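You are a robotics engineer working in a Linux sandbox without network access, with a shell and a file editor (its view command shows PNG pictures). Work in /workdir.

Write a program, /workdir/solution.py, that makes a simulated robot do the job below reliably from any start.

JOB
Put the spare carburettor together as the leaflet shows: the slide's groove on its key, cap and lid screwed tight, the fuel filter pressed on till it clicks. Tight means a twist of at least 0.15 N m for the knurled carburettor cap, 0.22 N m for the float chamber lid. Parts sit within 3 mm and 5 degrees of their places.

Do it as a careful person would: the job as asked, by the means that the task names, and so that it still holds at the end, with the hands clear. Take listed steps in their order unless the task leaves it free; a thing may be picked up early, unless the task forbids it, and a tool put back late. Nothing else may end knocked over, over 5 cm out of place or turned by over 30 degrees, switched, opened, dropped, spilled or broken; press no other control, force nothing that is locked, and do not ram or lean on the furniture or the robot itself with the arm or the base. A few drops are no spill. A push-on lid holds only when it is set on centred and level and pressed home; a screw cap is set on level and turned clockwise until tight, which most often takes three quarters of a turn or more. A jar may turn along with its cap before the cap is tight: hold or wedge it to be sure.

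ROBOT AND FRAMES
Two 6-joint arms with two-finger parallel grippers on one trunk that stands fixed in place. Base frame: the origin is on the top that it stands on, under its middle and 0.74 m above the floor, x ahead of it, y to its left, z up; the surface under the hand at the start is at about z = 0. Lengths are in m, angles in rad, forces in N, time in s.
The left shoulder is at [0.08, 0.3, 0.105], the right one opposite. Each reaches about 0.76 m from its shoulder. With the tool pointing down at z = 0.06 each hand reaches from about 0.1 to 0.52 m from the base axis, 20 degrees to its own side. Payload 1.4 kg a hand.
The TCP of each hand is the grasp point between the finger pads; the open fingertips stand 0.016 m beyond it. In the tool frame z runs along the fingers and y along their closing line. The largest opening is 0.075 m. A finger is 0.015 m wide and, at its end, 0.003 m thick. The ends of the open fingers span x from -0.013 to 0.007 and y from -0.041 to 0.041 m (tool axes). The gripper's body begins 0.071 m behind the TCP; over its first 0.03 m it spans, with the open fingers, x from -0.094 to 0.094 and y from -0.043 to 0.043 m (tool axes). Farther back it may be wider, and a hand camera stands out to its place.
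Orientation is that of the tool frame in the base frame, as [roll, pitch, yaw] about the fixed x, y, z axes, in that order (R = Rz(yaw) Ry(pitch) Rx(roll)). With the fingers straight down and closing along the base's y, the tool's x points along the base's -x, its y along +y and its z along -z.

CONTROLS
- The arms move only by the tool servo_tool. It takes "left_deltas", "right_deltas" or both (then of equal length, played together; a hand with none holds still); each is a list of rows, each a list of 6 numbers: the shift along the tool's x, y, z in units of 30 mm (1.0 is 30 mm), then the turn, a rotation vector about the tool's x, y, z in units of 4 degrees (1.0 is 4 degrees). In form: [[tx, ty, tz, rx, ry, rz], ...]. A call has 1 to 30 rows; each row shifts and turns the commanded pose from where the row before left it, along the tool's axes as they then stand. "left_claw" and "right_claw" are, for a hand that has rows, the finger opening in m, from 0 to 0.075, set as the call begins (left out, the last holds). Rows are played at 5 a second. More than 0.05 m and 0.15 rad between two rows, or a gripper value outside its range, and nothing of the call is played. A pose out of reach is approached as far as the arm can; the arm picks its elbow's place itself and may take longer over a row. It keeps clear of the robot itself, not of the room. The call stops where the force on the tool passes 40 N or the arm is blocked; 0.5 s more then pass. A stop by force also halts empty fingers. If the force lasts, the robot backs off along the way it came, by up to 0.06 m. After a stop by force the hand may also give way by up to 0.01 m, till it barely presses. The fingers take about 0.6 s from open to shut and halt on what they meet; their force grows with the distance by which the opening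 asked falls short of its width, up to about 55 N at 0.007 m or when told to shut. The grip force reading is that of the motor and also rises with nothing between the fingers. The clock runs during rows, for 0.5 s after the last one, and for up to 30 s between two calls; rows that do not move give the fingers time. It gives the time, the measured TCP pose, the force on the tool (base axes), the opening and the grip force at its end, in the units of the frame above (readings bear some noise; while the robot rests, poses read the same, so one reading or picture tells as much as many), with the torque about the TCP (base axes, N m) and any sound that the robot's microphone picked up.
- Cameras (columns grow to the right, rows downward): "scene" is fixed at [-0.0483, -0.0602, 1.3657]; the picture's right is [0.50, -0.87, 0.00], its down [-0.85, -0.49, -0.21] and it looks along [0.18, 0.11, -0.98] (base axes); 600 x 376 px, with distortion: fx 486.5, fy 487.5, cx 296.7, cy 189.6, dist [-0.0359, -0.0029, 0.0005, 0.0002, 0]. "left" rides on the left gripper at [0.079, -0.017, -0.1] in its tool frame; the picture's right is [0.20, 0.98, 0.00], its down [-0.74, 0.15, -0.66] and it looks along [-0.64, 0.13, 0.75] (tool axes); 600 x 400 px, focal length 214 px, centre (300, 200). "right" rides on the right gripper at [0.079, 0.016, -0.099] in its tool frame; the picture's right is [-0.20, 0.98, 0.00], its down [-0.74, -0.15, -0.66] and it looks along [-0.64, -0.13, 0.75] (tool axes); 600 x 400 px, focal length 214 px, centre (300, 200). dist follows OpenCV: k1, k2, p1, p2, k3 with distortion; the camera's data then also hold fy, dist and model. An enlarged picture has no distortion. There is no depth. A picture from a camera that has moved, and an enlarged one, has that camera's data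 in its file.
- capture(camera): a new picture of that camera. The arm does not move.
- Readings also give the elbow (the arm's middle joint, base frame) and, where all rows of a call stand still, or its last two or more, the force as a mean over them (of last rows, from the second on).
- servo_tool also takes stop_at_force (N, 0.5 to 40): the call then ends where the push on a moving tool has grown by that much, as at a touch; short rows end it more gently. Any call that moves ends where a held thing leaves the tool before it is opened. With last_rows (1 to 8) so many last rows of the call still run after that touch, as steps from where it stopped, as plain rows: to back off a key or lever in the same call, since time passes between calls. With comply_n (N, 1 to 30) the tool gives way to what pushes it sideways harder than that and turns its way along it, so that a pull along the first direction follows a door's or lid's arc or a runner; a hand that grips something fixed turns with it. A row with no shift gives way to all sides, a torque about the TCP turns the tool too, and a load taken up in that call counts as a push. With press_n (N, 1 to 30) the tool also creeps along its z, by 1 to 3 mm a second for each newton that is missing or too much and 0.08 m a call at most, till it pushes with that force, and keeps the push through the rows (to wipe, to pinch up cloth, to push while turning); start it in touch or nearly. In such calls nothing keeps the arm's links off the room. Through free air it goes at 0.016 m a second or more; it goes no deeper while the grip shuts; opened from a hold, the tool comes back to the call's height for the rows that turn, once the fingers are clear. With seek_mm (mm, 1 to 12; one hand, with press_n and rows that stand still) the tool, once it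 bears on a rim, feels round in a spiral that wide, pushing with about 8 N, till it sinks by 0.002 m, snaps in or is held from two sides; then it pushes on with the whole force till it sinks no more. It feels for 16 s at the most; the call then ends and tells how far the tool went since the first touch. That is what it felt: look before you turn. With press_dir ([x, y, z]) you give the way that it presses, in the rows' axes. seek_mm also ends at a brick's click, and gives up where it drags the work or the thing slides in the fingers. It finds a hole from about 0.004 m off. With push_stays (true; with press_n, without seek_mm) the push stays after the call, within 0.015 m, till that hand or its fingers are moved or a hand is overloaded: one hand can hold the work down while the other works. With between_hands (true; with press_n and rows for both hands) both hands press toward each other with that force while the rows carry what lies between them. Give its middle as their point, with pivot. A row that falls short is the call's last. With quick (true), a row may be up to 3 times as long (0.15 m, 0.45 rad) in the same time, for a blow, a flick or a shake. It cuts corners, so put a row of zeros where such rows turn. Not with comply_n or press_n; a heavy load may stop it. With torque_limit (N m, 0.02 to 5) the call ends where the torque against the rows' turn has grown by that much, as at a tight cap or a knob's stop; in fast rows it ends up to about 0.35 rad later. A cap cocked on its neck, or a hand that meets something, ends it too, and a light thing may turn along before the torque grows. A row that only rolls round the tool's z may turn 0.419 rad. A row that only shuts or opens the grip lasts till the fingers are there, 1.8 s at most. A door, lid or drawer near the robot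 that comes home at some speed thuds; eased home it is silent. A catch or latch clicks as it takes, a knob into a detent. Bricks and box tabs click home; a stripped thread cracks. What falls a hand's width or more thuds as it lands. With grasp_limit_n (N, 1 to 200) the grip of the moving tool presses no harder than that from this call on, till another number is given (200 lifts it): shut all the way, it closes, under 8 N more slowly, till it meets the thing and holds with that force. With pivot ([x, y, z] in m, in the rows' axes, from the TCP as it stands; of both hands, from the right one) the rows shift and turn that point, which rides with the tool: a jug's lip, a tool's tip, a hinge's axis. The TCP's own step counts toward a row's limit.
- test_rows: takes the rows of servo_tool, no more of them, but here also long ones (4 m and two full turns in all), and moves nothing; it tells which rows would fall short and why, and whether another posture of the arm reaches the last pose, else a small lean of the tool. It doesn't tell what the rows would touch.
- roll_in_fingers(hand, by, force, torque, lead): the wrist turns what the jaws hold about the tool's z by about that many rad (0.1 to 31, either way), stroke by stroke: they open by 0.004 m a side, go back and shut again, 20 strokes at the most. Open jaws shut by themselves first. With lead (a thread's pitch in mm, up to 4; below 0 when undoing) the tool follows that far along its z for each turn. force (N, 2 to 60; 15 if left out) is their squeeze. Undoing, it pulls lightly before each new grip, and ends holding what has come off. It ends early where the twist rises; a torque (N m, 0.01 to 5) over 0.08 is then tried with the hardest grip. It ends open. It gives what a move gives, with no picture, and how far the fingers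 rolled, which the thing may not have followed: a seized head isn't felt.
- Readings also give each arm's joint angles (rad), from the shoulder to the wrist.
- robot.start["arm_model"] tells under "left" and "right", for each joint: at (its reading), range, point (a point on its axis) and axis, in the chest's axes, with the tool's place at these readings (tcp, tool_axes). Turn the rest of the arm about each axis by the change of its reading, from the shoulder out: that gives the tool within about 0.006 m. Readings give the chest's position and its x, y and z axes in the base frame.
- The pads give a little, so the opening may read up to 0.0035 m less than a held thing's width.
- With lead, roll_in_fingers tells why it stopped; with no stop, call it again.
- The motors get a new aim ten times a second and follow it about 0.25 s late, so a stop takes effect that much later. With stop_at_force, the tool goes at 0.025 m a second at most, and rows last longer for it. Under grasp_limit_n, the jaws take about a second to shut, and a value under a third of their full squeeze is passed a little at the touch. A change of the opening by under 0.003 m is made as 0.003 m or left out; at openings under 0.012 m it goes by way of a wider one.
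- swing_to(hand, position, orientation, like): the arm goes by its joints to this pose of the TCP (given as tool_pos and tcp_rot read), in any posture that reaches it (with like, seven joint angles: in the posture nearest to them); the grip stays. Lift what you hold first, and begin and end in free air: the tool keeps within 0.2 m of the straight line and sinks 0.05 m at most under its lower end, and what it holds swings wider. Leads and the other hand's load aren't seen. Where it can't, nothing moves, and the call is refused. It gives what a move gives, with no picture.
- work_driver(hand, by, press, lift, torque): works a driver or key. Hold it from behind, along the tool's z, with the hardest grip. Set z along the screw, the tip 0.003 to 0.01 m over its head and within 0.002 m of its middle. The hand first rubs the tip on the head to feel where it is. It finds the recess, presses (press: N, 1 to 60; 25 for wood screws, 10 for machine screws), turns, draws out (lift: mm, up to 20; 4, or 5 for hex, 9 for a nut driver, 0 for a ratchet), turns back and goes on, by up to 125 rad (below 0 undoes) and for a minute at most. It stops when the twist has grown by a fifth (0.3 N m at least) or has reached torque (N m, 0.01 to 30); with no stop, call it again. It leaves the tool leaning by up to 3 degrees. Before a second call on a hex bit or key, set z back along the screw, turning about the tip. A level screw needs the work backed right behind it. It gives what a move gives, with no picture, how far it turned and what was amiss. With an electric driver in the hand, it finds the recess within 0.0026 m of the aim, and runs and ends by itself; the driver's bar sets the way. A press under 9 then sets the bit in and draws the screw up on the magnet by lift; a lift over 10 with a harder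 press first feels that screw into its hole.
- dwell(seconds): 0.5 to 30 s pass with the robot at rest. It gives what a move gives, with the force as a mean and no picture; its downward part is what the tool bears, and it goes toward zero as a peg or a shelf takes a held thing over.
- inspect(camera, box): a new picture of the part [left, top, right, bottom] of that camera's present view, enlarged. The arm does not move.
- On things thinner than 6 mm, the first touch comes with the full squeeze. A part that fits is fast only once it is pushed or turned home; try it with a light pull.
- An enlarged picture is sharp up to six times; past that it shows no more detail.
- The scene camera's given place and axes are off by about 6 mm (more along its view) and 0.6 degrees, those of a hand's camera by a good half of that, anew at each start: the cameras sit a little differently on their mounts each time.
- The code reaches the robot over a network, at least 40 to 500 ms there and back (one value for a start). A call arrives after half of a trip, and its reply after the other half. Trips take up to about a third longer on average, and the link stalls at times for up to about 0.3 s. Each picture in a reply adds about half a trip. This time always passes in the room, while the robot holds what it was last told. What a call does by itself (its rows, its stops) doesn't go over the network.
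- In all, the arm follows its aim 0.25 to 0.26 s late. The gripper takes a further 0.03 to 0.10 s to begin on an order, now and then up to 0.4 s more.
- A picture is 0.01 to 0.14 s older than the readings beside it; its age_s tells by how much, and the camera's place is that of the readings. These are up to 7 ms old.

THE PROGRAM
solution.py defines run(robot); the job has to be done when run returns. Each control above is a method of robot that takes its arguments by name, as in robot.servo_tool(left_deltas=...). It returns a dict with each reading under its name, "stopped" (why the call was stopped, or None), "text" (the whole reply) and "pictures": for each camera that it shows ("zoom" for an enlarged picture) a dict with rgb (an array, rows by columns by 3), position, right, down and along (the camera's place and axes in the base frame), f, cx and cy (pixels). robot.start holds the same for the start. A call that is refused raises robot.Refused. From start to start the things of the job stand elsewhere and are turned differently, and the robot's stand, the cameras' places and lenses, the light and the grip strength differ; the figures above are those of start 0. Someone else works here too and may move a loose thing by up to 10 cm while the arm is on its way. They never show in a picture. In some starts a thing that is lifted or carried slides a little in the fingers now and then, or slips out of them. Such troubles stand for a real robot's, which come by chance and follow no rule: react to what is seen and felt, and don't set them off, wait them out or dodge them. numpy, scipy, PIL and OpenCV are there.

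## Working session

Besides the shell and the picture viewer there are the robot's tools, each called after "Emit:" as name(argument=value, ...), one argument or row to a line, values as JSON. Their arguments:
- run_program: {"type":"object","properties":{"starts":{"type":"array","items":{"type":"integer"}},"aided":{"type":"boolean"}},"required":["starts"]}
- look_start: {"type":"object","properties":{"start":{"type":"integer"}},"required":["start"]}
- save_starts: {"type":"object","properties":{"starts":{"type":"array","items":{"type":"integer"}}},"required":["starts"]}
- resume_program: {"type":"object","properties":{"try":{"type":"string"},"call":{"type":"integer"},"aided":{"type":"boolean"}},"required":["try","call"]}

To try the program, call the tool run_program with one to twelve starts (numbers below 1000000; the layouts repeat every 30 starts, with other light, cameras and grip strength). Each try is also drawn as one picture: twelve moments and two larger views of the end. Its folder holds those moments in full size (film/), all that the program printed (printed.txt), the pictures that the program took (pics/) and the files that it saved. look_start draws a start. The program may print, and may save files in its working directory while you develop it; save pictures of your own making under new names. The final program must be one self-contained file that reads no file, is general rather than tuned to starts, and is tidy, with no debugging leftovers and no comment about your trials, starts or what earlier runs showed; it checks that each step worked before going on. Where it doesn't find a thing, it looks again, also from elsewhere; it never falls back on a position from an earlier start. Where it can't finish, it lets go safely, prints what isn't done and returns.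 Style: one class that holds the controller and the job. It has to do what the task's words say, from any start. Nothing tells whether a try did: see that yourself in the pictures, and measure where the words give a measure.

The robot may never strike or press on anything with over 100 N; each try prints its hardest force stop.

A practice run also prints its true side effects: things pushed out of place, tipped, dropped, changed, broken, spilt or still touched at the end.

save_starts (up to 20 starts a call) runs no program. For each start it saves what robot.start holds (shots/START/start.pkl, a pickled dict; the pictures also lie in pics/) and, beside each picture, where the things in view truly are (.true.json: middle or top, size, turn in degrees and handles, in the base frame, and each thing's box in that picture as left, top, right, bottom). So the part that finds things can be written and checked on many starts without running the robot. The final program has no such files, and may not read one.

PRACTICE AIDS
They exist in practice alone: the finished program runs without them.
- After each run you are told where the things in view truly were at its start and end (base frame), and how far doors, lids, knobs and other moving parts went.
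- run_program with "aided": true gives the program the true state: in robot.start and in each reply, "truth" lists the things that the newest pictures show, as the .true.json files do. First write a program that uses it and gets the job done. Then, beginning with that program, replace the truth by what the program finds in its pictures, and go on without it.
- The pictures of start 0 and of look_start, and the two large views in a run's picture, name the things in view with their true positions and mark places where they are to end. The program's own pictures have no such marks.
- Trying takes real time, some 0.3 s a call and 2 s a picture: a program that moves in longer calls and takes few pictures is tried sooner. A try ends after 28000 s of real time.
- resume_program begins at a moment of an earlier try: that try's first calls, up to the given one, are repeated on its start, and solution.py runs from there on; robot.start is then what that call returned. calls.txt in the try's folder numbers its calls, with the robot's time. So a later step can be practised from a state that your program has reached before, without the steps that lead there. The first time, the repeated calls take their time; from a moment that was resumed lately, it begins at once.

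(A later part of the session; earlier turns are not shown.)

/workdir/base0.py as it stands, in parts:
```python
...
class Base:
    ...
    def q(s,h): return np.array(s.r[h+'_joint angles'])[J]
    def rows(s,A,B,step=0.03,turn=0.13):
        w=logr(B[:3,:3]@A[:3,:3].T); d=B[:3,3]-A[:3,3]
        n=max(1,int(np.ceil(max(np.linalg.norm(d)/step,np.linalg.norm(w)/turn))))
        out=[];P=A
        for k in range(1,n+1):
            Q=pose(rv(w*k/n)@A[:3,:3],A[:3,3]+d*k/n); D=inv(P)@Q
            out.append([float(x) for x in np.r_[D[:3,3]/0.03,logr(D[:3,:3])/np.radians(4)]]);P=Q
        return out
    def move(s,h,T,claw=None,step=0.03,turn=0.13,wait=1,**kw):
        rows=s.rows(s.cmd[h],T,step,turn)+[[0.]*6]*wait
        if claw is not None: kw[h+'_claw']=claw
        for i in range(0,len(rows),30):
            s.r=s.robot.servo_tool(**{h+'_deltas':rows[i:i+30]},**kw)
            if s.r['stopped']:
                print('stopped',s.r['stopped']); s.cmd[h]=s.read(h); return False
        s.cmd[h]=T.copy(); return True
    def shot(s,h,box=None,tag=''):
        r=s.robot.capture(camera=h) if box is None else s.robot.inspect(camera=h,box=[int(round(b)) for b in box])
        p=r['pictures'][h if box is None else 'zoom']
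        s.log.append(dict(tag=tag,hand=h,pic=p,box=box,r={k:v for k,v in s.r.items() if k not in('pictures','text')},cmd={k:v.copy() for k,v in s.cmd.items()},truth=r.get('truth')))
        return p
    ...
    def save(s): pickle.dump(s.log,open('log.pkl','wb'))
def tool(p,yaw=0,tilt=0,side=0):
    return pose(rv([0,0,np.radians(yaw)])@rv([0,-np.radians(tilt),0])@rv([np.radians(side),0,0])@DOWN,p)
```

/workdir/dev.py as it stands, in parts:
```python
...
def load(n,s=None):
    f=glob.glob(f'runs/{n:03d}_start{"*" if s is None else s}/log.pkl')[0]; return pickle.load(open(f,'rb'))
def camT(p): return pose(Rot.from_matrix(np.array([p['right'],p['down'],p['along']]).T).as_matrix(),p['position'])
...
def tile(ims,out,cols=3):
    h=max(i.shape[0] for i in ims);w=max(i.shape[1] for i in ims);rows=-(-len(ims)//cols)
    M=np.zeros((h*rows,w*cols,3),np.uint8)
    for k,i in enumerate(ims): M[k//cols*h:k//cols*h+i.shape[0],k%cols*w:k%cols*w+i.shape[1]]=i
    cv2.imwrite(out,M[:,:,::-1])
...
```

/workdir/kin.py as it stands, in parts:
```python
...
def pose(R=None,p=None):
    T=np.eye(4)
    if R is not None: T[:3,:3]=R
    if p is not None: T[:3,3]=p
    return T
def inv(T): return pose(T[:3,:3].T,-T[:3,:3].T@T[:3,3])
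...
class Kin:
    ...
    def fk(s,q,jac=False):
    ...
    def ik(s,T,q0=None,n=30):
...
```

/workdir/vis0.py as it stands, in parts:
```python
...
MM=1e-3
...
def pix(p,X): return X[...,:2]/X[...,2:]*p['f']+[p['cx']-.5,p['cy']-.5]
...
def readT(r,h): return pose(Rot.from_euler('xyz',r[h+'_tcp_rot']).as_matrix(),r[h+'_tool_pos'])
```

View /workdir/v/a.png

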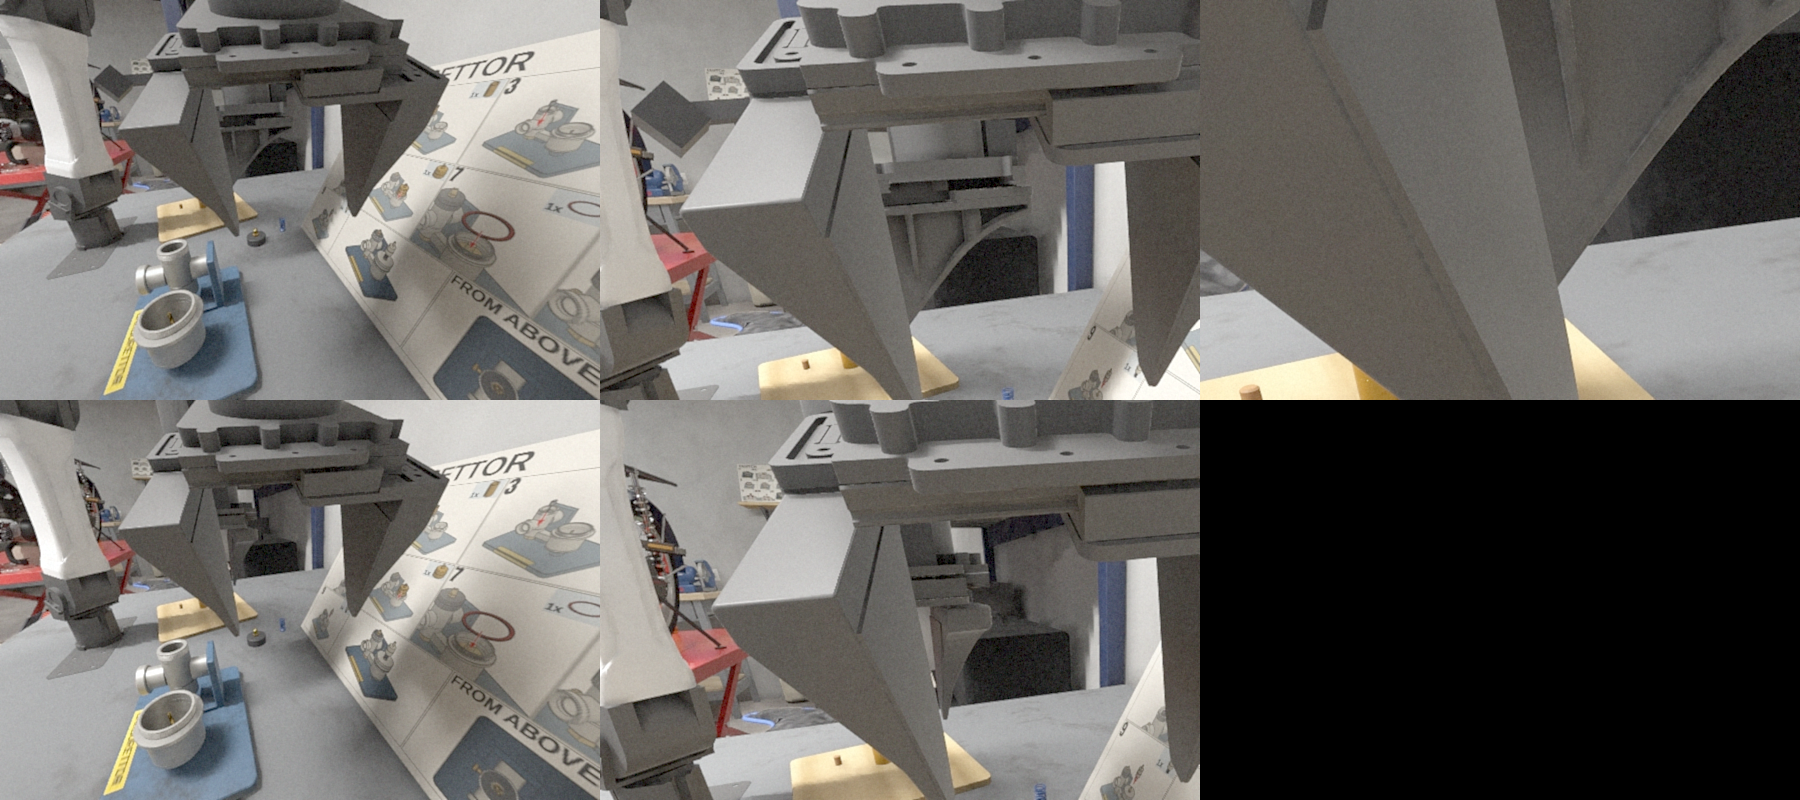

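```bash
cd /workdir; cat > e4.py <<'EOF'
def jmove(b,h,T):
    k=b.kin[h]; q0,_=k.ik(b.cmd[h],b.q(h)); q1,_=k.ik(T); n=int(np.abs(q1-q0).max()/0.06)+1; rows=[];P=b.cmd[h]
    for i in range(1,n+1):
        Q=k.fk(q0+(q1-q0)*i/n); rows+=b.rows(P,Q); P=Q
    for i in range(0,len(rows),30): b.r=b.robot.servo_tool(**{h+'_deltas':rows[i:i+30]})
    b.cmd[h]=P; print(q1,b.q(h))
def run(robot):
    b=Base(robot); h='right'
    sc=robot.start['pictures']['scene']; P=np.array([0.48,-0.3,0.25])
    y=np.array(sc['position'])-(P-[0.08,0,0]); y/=np.linalg.norm(y); z=np.array([1.,0,-.3]); z-=y*(z@y); z/=np.linalg.norm(z)
    b.move(h,tool([0.42,-0.3,0.25],0,40))
    for tag,yy in(('a',y),('b',np.cross(y,z))):
        R=np.array([np.cross(yy,z),yy,z]).T
        jmove(b,h,pose(R,P))
        b.move(h,b.cmd[h],claw=0.02,wait=5)
        for c,half in((P-z*.09,75),(P,16)):
            x=np.array([sc['right'],sc['down'],sc['along']])@(c-sc['position']); u=sc['cx']+sc['f']*x[0]/x[2]; v=sc['cy']+sc['f']*x[1]/x[2]
            b.shot('scene',[max(0,u-half*1.6),max(0,v-half),min(600,u+half*1.6),v+half],tag)
    b.save()
EOF
cat kin.py base0.py e4.py > solution.py
cat > t8.py <<'EOF'
from vis0 import *
L=load(9); ims=[]
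for k,e in enumerate(L):
    p=e['pic']; T=readT(e['r'],'right'); M=inv(camT(p))@T; fine=k%2
    s=7 if fine else 2.; H=500;W=500;z0=350 if fine else 450
    zz,xx=np.mgrid[0:H,0:W]; a=(xx-250)/s; z=(zz-z0)/s
    P=np.stack([a,0*a,z] if e['tag']=='a' else [0*a,a,z],-1)*MM
    uv=pix(p,P@M[:3,:3].T+M[:3,3]).astype(np.float32)
    im=(255*(cv2.remap(p['rgb'],uv[...,0],uv[...,1],cv2.INTER_LINEAR)/255.)**.6).astype(np.uint8)
    st=10 if fine else 50
    for k in range(-300,300,st):
        u=int(250+k*s); v=int(z0+k*s)
        cv2.line(im,(u,0),(u,H),(255,255,0) if k else (255,0,0),1); cv2.line(im,(0,v),(W,v),(255,255,0) if k else (255,0,0),1)
    ims.append(im)
tile(ims,'v/a.png',2)
EOF
```

```text
(no output)
```

Emit:
run_program(
  starts=[10],
  aided=true,
)

```text
start 10: the program ran to its end; ended at 23 s after 10 calls; force stops 0; side effects: none; picture: runs/009_start10/film.png
truly, at the start (base frame, m): spare carburettor middle [0.285, 0.027, 0.046], turned -90.0 degrees; throttle slide middle [0.213, 0.224, 0.017], turned 23.0 degrees; jet needle middle [0.422, 0.292, 0.033], turned -83.0 degrees; slide spring middle [0.425, 0.321, 0.022], turned -130.0 degrees; brass float middle [0.44, -0.283, 0.018], turned -176.0 degrees; red fibre washer middle [0.215, -0.318, 0.018], turned -98.0 degrees; knurled carburettor cap middle [0.382, 0.287, 0.022], turned -172.0 degrees; float chamber lid middle [0.26, -0.125, 0.013], turned 119.0 degrees; fuel filter middle [0.474, -0.221, 0.01], turned 57.0 degrees; slide parts board middle [0.377, 0.331, 0.023], turned -83.0 degrees; float parts board middle [0.265, -0.28, 0.01], turned -98.0 degrees; carburettor leaflet middle [0.614, 0.057, 0.133], turned -87.0 degrees
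truly, at the end (base frame, m): spare carburettor middle [0.285, 0.027, 0.046], turned -90.0 degrees; throttle slide middle [0.213, 0.224, 0.017], turned 23.0 degrees; jet needle middle [0.422, 0.292, 0.033], turned -83.0 degrees; slide spring middle [0.425, 0.321, 0.022], turned -130.0 degrees; brass float middle [0.44, -0.283, 0.018], turned -176.0 degrees; red fibre washer middle [0.215, -0.318, 0.018], turned -98.0 degrees; knurled carburettor cap middle [0.382, 0.287, 0.022], turned -172.0 degrees; float chamber lid middle [0.26, -0.125, 0.013], turned 119.0 degrees; fuel filter middle [0.474, -0.221, 0.01], turned 57.0 degrees; slide parts board middle [0.377, 0.331, 0.023], turned -83.0 degrees; carburettor leaflet middle [0.614, 0.057, 0.133], turned -87.0 degrees; float parts board middle [0.265, -0.28, 0.01], turned -98.0 degrees
[-0.29541723 -0.01362766  2.51232047 -1.2109326   1.02282224  1.24676686] [-0.295 -0.016  2.51  -1.199  1.025  1.243]
[-0.10480716 -0.205248    2.57754332 -1.05941113  1.20653425 -0.3807021 ] [-0.106 -0.206  2.576 -1.059  1.204 -0.377]
```

```bash
cd /workdir; python3 t8.py
```

```text
(no output)
```

View /workdir/v/a.png

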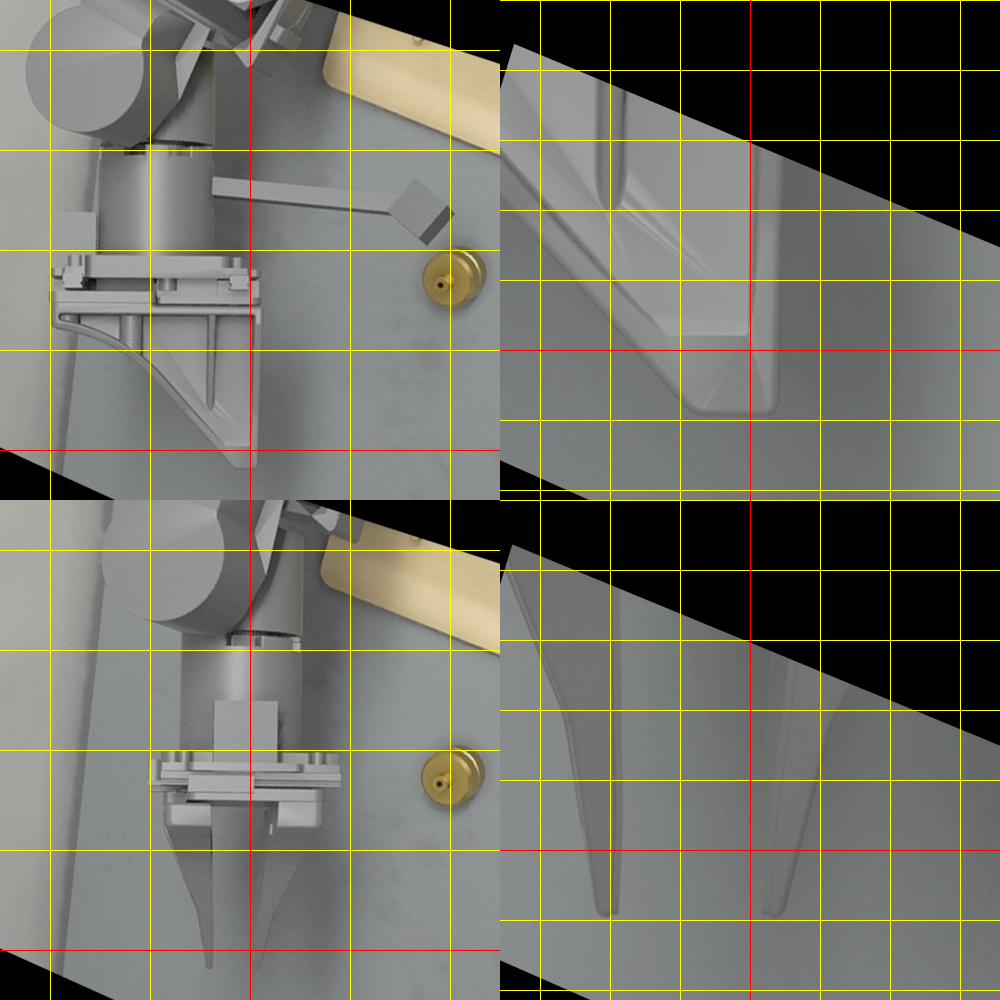

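```bash
cd /workdir && ls && cat kin.py base0.py
```

```text
base0.py
carb0.py
carb1.py
dev.py
e1.py
e2.py
e3.py
e4.py
kin.py
mont.py
pics
runs
shots
solution.py
start0
t1.py
t2.py
t3.py
t4.py
t5.py
t6.py
t7.py
t8.py
v
vis0.py
import numpy as np
from scipy.spatial.transform import Rotation as Rot
def rv(v): return Rot.from_rotvec(v).as_matrix()
def logr(R): return Rot.from_matrix(R).as_rotvec()
def pose(R=None,p=None):
    T=np.eye(4)
    if R is not None: T[:3,:3]=R
    if p is not None: T[:3,3]=p
    return T
def inv(T): return pose(T[:3,:3].T,-T[:3,:3].T@T[:3,3])
DOWN=np.diag([-1.,1,-1])
J=[0,1,3,4,5,6]
class Kin:
    def __init__(s,model,chest):
        s.at=np.array(model['at'])[J]; s.rng=np.array(model['range'])[J]
        s.pt=np.array(model['point'])[J]+chest; s.ax=np.array(model['axis'],float)[J]
        s.ax/=np.linalg.norm(s.ax,axis=1)[:,None]
        R=Rot.from_matrix(np.array(model['tool_axes']).T).as_matrix()
        s.T0=pose(R,np.array(model['tcp'])+chest)
    def fk(s,q,jac=False):
        T=np.eye(4); A=[];P=[]
        for k in range(6):
            A.append(T[:3,:3]@s.ax[k]); P.append(T[:3,:3]@s.pt[k]+T[:3,3])
            R=rv(s.ax[k]*(q[k]-s.at[k])); T=T@pose(R,s.pt[k]-R@s.pt[k])
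        T=T@s.T0
        if not jac: return T
        A=np.array(A);P=np.array(P)
        return T,np.vstack([np.cross(A,T[:3,3]-P).T,A.T]),P
    def ik(s,T,q0=None,n=30):
        q=np.array(s.at if q0 is None else q0,float)
        for _ in range(n):
            F,Jm,_=s.fk(q,True)
            e=np.r_[T[:3,3]-F[:3,3],logr(T[:3,:3]@F[:3,:3].T)]
            if np.abs(e).max()<1e-5: break
            d=np.linalg.solve(Jm.T@Jm+1e-5*np.eye(6),Jm.T@e)
            q+=d*min(1,0.4/np.abs(d).max())
        return q,np.abs(e).max()
    def margin(s,T,q0=None):
        q,e=s.ik(T,q0)
        return -9 if e>1e-3 else min((q-s.rng[:,0]).min(),(s.rng[:,1]-q).min())
import pickle
class Base:
    def __init__(s,robot):
        s.robot=robot; st=robot.start; s.r=st; s.log=[]
        s.kin={h:Kin(st['arm_model'][h],np.array(st['chest position'])) for h in('left','right')}
        s.cmd={h:s.read(h) for h in s.kin}
        s.truth={t['name']:t for t in st.get('truth',[])}
    def read(s,h):
        return pose(Rot.from_euler('xyz',s.r[h+'_tcp_rot']).as_matrix(),s.r[h+'_tool_pos'])
    def q(s,h): return np.array(s.r[h+'_joint angles'])[J]
    def rows(s,A,B,step=0.03,turn=0.13):
        w=logr(B[:3,:3]@A[:3,:3].T); d=B[:3,3]-A[:3,3]
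        n=max(1,int(np.ceil(max(np.linalg.norm(d)/step,np.linalg.norm(w)/turn))))
        out=[];P=A
        for k in range(1,n+1):
            Q=pose(rv(w*k/n)@A[:3,:3],A[:3,3]+d*k/n); D=inv(P)@Q
            out.append([float(x) for x in np.r_[D[:3,3]/0.03,logr(D[:3,:3])/np.radians(4)]]);P=Q
        return out
    def move(s,h,T,claw=None,step=0.03,turn=0.13,wait=1,**kw):
        rows=s.rows(s.cmd[h],T,step,turn)+[[0.]*6]*wait
        if claw is not None: kw[h+'_claw']=claw
        for i in range(0,len(rows),30):
            s.r=s.robot.servo_tool(**{h+'_deltas':rows[i:i+30]},**kw)
            if s.r['stopped']:
                print('stopped',s.r['stopped']); s.cmd[h]=s.read(h); return False
        s.cmd[h]=T.copy(); return True
    def shot(s,h,box=None,tag=''):
        r=s.robot.capture(camera=h) if box is None else s.robot.inspect(camera=h,box=[int(round(b)) for b in box])
        p=r['pictures'][h if box is None else 'zoom']
        s.log.append(dict(tag=tag,hand=h,pic=p,box=box,r={k:v for k,v in s.r.items() if k not in('pictures','text')},cmd={k:v.copy() for k,v in s.cmd.items()},truth=r.get('truth')))
        return p
    def zoom(s,h,P,half,tag=''):
        c=np.array({'left':[0.079,-0.017,-0.1],'right':[0.079,0.016,-0.099]}[h])
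        p0=s.robot.start['pictures'][h]; T0=pose(Rot.from_euler('xyz',s.robot.start[h+'_tcp_rot']).as_matrix(),s.robot.start[h+'_tool_pos'])
        C=s.read(h)@inv(T0)@pose(np.array([p0['right'],p0['down'],p0['along']]).T,p0['position'])
        x=(inv(C)@np.r_[P,1])[:3]; u=300+214.2*x[0]/x[2]; v=200+214.2*x[1]/x[2]
        u=np.clip(u,half*1.5,600-half*1.5); v=np.clip(v,half,400-half)
        return s.shot(h,[u-half*1.5,v-half,u+half*1.5,v+half],tag)
    def save(s): pickle.dump(s.log,open('log.pkl','wb'))
def tool(p,yaw=0,tilt=0,side=0):
    return pose(rv([0,0,np.radians(yaw)])@rv([0,-np.radians(tilt),0])@rv([np.radians(side),0,0])@DOWN,p)
```

```bash
cd /workdir && cat vis0.py carb1.py dev.py
```

```text
from dev import *
MM=1e-3
def at(x=0,y=0,z=0,R=None): return pose(R,np.array([x,y,z])*MM)
def apply(T,P): return P@T[:3,:3].T+T[:3,3]
def model(): return dict(rings=[],walls=[],lines=[],tubes=[],hulls=[])
def box(lo,hi):
    return np.r_[np.c_[np.eye(3),-np.array(hi)*MM],np.c_[-np.eye(3),np.array(lo)*MM]]
def span(o,d,r):
    a=(d[:,:2]**2).sum(1)+1e-12;b=(o[:,:2]*d[:,:2]).sum(1)/a
    disc=b*b-((o[:,:2]**2).sum(1)-r*r)/a; s=np.sqrt(np.maximum(disc,0))
    return -b-s,-b+s
def hidden(m,P,eye,slack=0.25*MM):
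    d=eye-P; L=np.linalg.norm(d,axis=1); d=d/L[:,None]; out=np.zeros(len(P),bool)
    for T,ri,ro,z0,z1 in m['tubes']:
        o=(P-T[:3,3])@T[:3,:3]; e=d@T[:3,:3]; ez=np.where(np.abs(e[:,2])<1e-9,1e-9,e[:,2])
        t0=(z0*MM+slack-o[:,2])/ez;t1=(z1*MM-slack-o[:,2])/ez
        a,b=span(o,e,ro*MM-slack); a=np.maximum(np.maximum(a,np.minimum(t0,t1)),0); b=np.minimum(np.minimum(b,np.maximum(t0,t1)),L)
        inside=b>a
        if ri:
            c,g=span(o,e,ri*MM+slack); inside&=(a<c)|(b>g)
        out|=inside
    for H in m['hulls']:
        num=-(P@H[:,:3].T+H[:,3]+slack); den=d@H[:,:3].T; t=num/np.where(np.abs(den)<1e-9,1e-9,den)
        out|=np.minimum(np.where(den>=0,t,9).min(1),L)>np.maximum(np.where(den<0,t,-9).max(1),0)
    return out
def outline(m,eye,gap=1.0,counts=None):
    P=[];D=[];G=[];N=[];V=[];k=0
    def num(n):
        N.append(counts[len(N)] if counts else max(2,int(n))); return N[-1]
    for T,r,z,*side in m['rings']:
        n=num(2*np.pi*r/gap); a=(np.arange(n)+.5)*2*np.pi/n; u=np.c_[np.cos(a),np.sin(a),0*a]
        P.append(apply(T,(r*u+[0,0,z])*MM));D.append(np.c_[-np.sin(a),np.cos(a),0*a]@T[:3,:3].T);G.append(np.full(n,k));k+=1
        V.append((((eye-P[-1])*(u@T[:3,:3].T)).sum(1)*side[0]>0) if side else np.ones(n,bool))
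    for T,r,z0,z1 in m['walls']:
        e=(eye-T[:3,3])@T[:3,:3]; w=np.arccos(min(1,r*MM/(np.hypot(e[0],e[1])+1e-9))); n=num((z1-z0)/gap); z=z0+(np.arange(n)+.5)*(z1-z0)/n
        for s in(1,-1):
            a=np.arctan2(e[1],e[0])+s*w
            P.append(apply(T,np.c_[r*np.cos(a)+0*z,r*np.sin(a)+0*z,z]*MM));D.append(np.tile(T[:3,2]*s,(n,1)));G.append(np.full(n,k));V.append(np.ones(n,bool))
        k+=1
    for A,B,*face in m['lines']:
        A=np.array(A,float);B=np.array(B,float);l=np.linalg.norm(B-A);n=num(l/gap)
        P.append((A+(B-A)*((np.arange(n)+.5)/n)[:,None])*MM);D.append(np.tile((B-A)/l,(n,1)));G.append(np.full(n,k));k+=1
        V.append(np.full(n,all((eye-A*MM)@f>0 for f in face)))
    P=np.vstack(P);V=np.concatenate(V)
    if not counts: V[V]=~hidden(m,P[V],eye)
    return P,np.vstack(D),np.concatenate(G),N,V
def prep(p,s=0.8):
    if 'img' not in p: p['img']=cv2.GaussianBlur(np.sqrt(p['rgb'].astype(np.float32)/255+0.01),(0,0),s)
    return p['img']
def pix(p,X): return X[...,:2]/X[...,2:]*p['f']+[p['cx']-.5,p['cy']-.5]
def normals(p,X,Dc):
    uv=pix(p,X); t=pix(p,X+1e-4*Dc)-uv; t/=np.linalg.norm(t,axis=1)[:,None]+1e-12
    return uv,np.c_[-t[:,1],t[:,0]]
def profile(p,uv,n,R,step=0.5):
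    s=np.arange(-R-1,R+1.01,step); t=np.c_[n[:,1],-n[:,0]]; acc=0
    for o in(-1.5,0,1.5):
        g=(uv[:,None]+o*t[:,None]+s[None,:,None]*n[:,None]).astype(np.float32)
        acc=acc+cv2.remap(prep(p),g[...,0],g[...,1],cv2.INTER_LINEAR,borderMode=cv2.BORDER_REPLICATE)/3
    k=int(round(1/step)); return s[k:-k],np.linalg.norm(acc[:,2*k:]-acc[:,:-2*k],axis=2)/2
def match(p,uv,n,sig):
    s,g=profile(p,uv,n,int(np.ceil(2.5*sig)+1))
    pk=(g[:,1:-1]>g[:,:-2])&(g[:,1:-1]>=g[:,2:]); c=g[:,1:-1]
    sc=np.where(pk,c/(c+0.03)*np.exp(-.5*(s[1:-1]/sig)**2),0); j=sc.argmax(1); i=np.arange(len(uv))
    a,b,c=g[i,j],g[i,j+1],g[i,j+2]; off=s[j+1]+0.25*(a-c)/np.minimum(a-2*b+c,-1e-9)
    w=np.where(sc[i,j]>0,b*b/(b*b+0.015**2),0)
    return np.where(w>0,off,0),w
def inview(p,uv,X,b=3):
    h,w=p['rgb'].shape[:2]; return (X[:,2]>0.02)&(uv[:,0]>b)&(uv[:,0]<w-b)&(uv[:,1]>b)&(uv[:,1]<h-b)
def fit(m,pics,X,sigs,gap=1.0):
    for sig in sigs:
        eye=inv(X)[:3,3]; P,D,G,_,v=outline(m,eye,gap); P=apply(X,P[v]);D=D[v]@X[:3,:3].T
        A=[];r=[];W=[];c=P.mean(0)
        for p in pics:
            uv,n=normals(p,P,D); ok=inview(p,uv,P)
            if 'mask' in p: ok[ok]&=p['mask'][uv[ok,1].astype(int),uv[ok,0].astype(int)]==0
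            if not ok.any(): continue
            uv,n,Q=uv[ok],n[ok],P[ok]; k=p['f']/np.median(Q[:,2]); sg=max(sig*MM*k,1.0)
            off,w=match(p,uv,n,sg)
            g=np.c_[n,-(n*Q[:,:2]).sum(1)/Q[:,2]]*(p['f']/Q[:,2:])
            A.append(np.c_[g,np.cross(Q-c,g)]/sg);r.append(off/sg);W.append(w)
        A=np.vstack(A);r=np.concatenate(r);W=np.concatenate(W);d=np.zeros(6)
        for _ in range(5):
            w=W/(1+((r-A@d)/0.5)**2); d=np.linalg.solve(A.T@(A*w[:,None])+np.diag([1e4]*3+[1e2]*3),A.T@(w*r))
        R=rv(d[3:]); X=pose(R,c+d[:3]-R@c)@X
    return X,w.sum()/len(w)
def draw(m,p,X,gap=1.0,im=None,col=(0,255,0),r=0):
    eye=inv(X)[:3,3]; P,D,G,_,v=outline(m,eye,gap)
    return dots(p['rgb'].copy() if im is None else im,pix(p,apply(X,P[v])),col,r)
def groups(L):
    out=[]
    for e in L:
        if out and out[-1][0]['hand']==e['hand'] and np.allclose(out[-1][0]['pic']['position'],e['pic']['position'],atol=3e-4) and out[-1][0]['tag']==e['tag']: out[-1].append(e)
        else: out.append([e])
    return out
def bundle(fn,g,free,sets,sigs,gap=1.0,prior=None,verbose=True):
    """sets: list of [pics,X]; refines the shape numbers in g and the poses"""
    g=dict(g); nf=len(free); n=nf+6*len(sets)
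    for sig in sigs:
        A=[];r=[];W=[];cs=[];GG=[]
        for k,(pics,X) in enumerate(sets):
            eye=inv(X)[:3,3]; m=fn(g); P0,D,G,cnt,v=outline(m,eye,gap)
            dP=np.stack([(outline(fn({**g,f:g[f]+.01}),eye,gap,cnt)[0]-P0)[v]@X[:3,:3].T/.01/MM for f in free],2)
            P=apply(X,P0[v]);D=D[v]@X[:3,:3].T;c=P.mean(0);cs.append(c)
            for p in pics:
                uv,nn=normals(p,P,D); ok=inview(p,uv,P)
                if 'mask' in p: ok[ok]&=p['mask'][uv[ok,1].astype(int),uv[ok,0].astype(int)]==0
                if not ok.any(): continue
                uv,nn,Q=uv[ok],nn[ok],P[ok]; kk=p['f']/np.median(Q[:,2]); sg=max(sig*MM*kk,1.0)
                off,w=match(p,uv,nn,sg)
                gr=np.c_[nn,-(nn*Q[:,:2]).sum(1)/Q[:,2]]*(p['f']/Q[:,2:])
                a=np.zeros((len(Q),n)); a[:,:nf]=np.einsum('ij,ijk->ik',gr,dP[ok]); a[:,nf+6*k:nf+6*k+6]=np.c_[gr,np.cross(Q-c,gr)]
                A.append(a/sg);r.append(off/sg);W.append(w);GG.append(np.c_[G[v][ok],np.full(len(Q),sg/kk/MM)])
        A=np.vstack(A);r=np.concatenate(r);W=np.concatenate(W);d=np.zeros(n);GG=np.vstack(GG)
        reg=np.diag([1e5]*nf+([1e4]*3+[1e2]*3)*len(sets))
        for _ in range(6):
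            w=W/(1+((r-A@d)/0.5)**2); H=A.T@(A*w[:,None])+reg; d=np.linalg.solve(H,A.T@(w*r))
        for i,f in enumerate(free): g[f]+=d[i]/MM
        for k in range(len(sets)):
            e=d[nf+6*k:nf+6*k+6];R=rv(e[3:]);c=cs[k]; sets[k][1]=pose(R,c+e[:3]-R@c)@sets[k][1]
    if verbose:
        sd=np.sqrt(np.diag(np.linalg.inv(H)))[:nf]/MM
        print({f:'%.2f(%.2f)'%(g[f],s) for f,s in zip(free,sd)})
        print('per edge',{int(k):'%.2f/%.2f'%(w[GG[:,0]==k].mean(),np.median(np.abs((r-A@d)*GG[:,1])[GG[:,0]==k])) for k in np.unique(GG[:,0])})
    return g
def addmask(e):
    p=e['pic']; poly=np.array([(246,148),(228,150),(90,270),(90,400),(495,400),(495,320),(372,170),(346,176),(338,300),(224,320)],float)
    if e['hand']=='right': poly[:,0]=600-poly[:,0]
    uv=(poly-[300,200])/214.2*p['f']+[p['cx'],p['cy']]
    p['mask']=cv2.fillPoly(np.zeros(p['rgb'].shape[:2],np.uint8),[uv.astype(np.int32)],1)
def readT(r,h): return pose(Rot.from_euler('xyz',r[h+'_tcp_rot']).as_matrix(),r[h+'_tool_pos'])
from vis0 import *
G1=dict(pt=7.5,pb=0.5,px=60,py=80,lx0=-59,lx1=-45.6,ly0=-42.5,ly1=42.5,lz=9,tx=-1,ty=30,tz=91,tro=13.3,tz2=90.5,tro2=14,tri=10.4,cx=-1,cy=-33,cz=67,cro=21.5,cro2=22.2,cz2=66.5,cri=18.9,fz=59.5,fr=26,fb=56.5,wr=22,wb=30,tw=14,bz=56,bx=-35,br=14,bx2=-28,bw=11.5,mw=12.5,pinr=1.3)
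def carb(g):
    m=model(); px=g['px'];py=g['py']
    for s in(1,-1):
        for z,k in((g['pt'],-1),(g['pb'],1)):
            m['lines']+=[([s*px,-70,z],[s*px,70,z],[s*k,0,0]),([-50,s*py,z],[50,s*py,z],[0,s*k,0])]
    c=[[g['lx0'],g['ly0'],g['lz']],[g['lx1'],g['ly0'],g['lz']],[g['lx1'],g['ly1'],g['lz']],[g['lx0'],g['ly1'],g['lz']]]
    m['lines']+=[(c[i],c[(i+1)%4]) for i in range(4)]
    T=at(g['tx'],g['ty']);C=at(g['cx'],g['cy']);B=at(0,g['ty'],g['bz'],rv([0,np.pi/2,0]))
    m['rings']+=[(T,g['tro2'],g['tz2'],-1),(T,g['tri'],g['tz']),(C,g['cro2'],g['cz2'],-1),(C,g['cri'],g['cz']),(C,g['fr'],g['fz']),(C,g['wr'],g['wb'],1),(B,g['br'],g['bx']),(B,g['br'],g['bx2'])]
    m['walls']+=[(C,g['wr'],32,55),(T,g['tw'],70,84),(B,g['bw'],-26,-14),(B,g['mw'],14,27),(C,g['pinr'],40,60),(B,g['br'],-34,-29)]
    m['tubes']+=[(T,g['tri'],g['tw'],30,g['tz2']),(T,g['tri'],13,30,g['tz']),(C,g['cri'],g['wr'],g['wb'],g['cz2']),(C,g['cri'],21,40,g['cz']),(C,g['cri'],g['fr'],g['fb'],g['fz']),(B,0,g['bw'],-30,-11),(B,0,g['mw'],11,30),(B,0,g['br'],g['bx'],g['bx2'])]
    m['hulls']+=[box([27,9,8],[35,52,80]),box([-6,-14,38],[5,18,50])]
    return m
import pickle,glob,cv2,numpy as np
from kin import *
np.set_printoptions(precision=2,suppress=True,linewidth=200)
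def load(n,s=None):
    f=glob.glob(f'runs/{n:03d}_start{"*" if s is None else s}/log.pkl')[0]; return pickle.load(open(f,'rb'))
def camT(p): return pose(Rot.from_matrix(np.array([p['right'],p['down'],p['along']]).T).as_matrix(),p['position'])
def proj(p,T,P):
    x=(np.atleast_2d(P)-T[:3,3])@T[:3,:3]; return x[:,:2]/x[:,2:]*p['f']+[p['cx'],p['cy']]
def hit(p,T,uv,z):
    uv=np.atleast_2d(uv); d=np.c_[(uv-[p['cx'],p['cy']])/p['f'],np.ones(len(uv))]@T[:3,:3].T
    return T[:3,3]+d*((z-T[2,3])/d[:,2:])
def tile(ims,out,cols=3):
    h=max(i.shape[0] for i in ims);w=max(i.shape[1] for i in ims);rows=-(-len(ims)//cols)
    M=np.zeros((h*rows,w*cols,3),np.uint8)
    for k,i in enumerate(ims): M[k//cols*h:k//cols*h+i.shape[0],k%cols*w:k%cols*w+i.shape[1]]=i
    cv2.imwrite(out,M[:,:,::-1])
def dots(im,uv,col=(0,255,0),r=1):
    for u,v in uv:
        if np.isfinite(u+v) and abs(u)<1e4 and abs(v)<1e4:
            if r==0:
                if 0<=round(v)<im.shape[0] and 0<=round(u)<im.shape[1]: im[round(v),round(u)]=col
            else: cv2.circle(im,(int(round(u*8)),int(round(v*8))),r*8,col,-1,cv2.LINE_AA,3)
    return im
```

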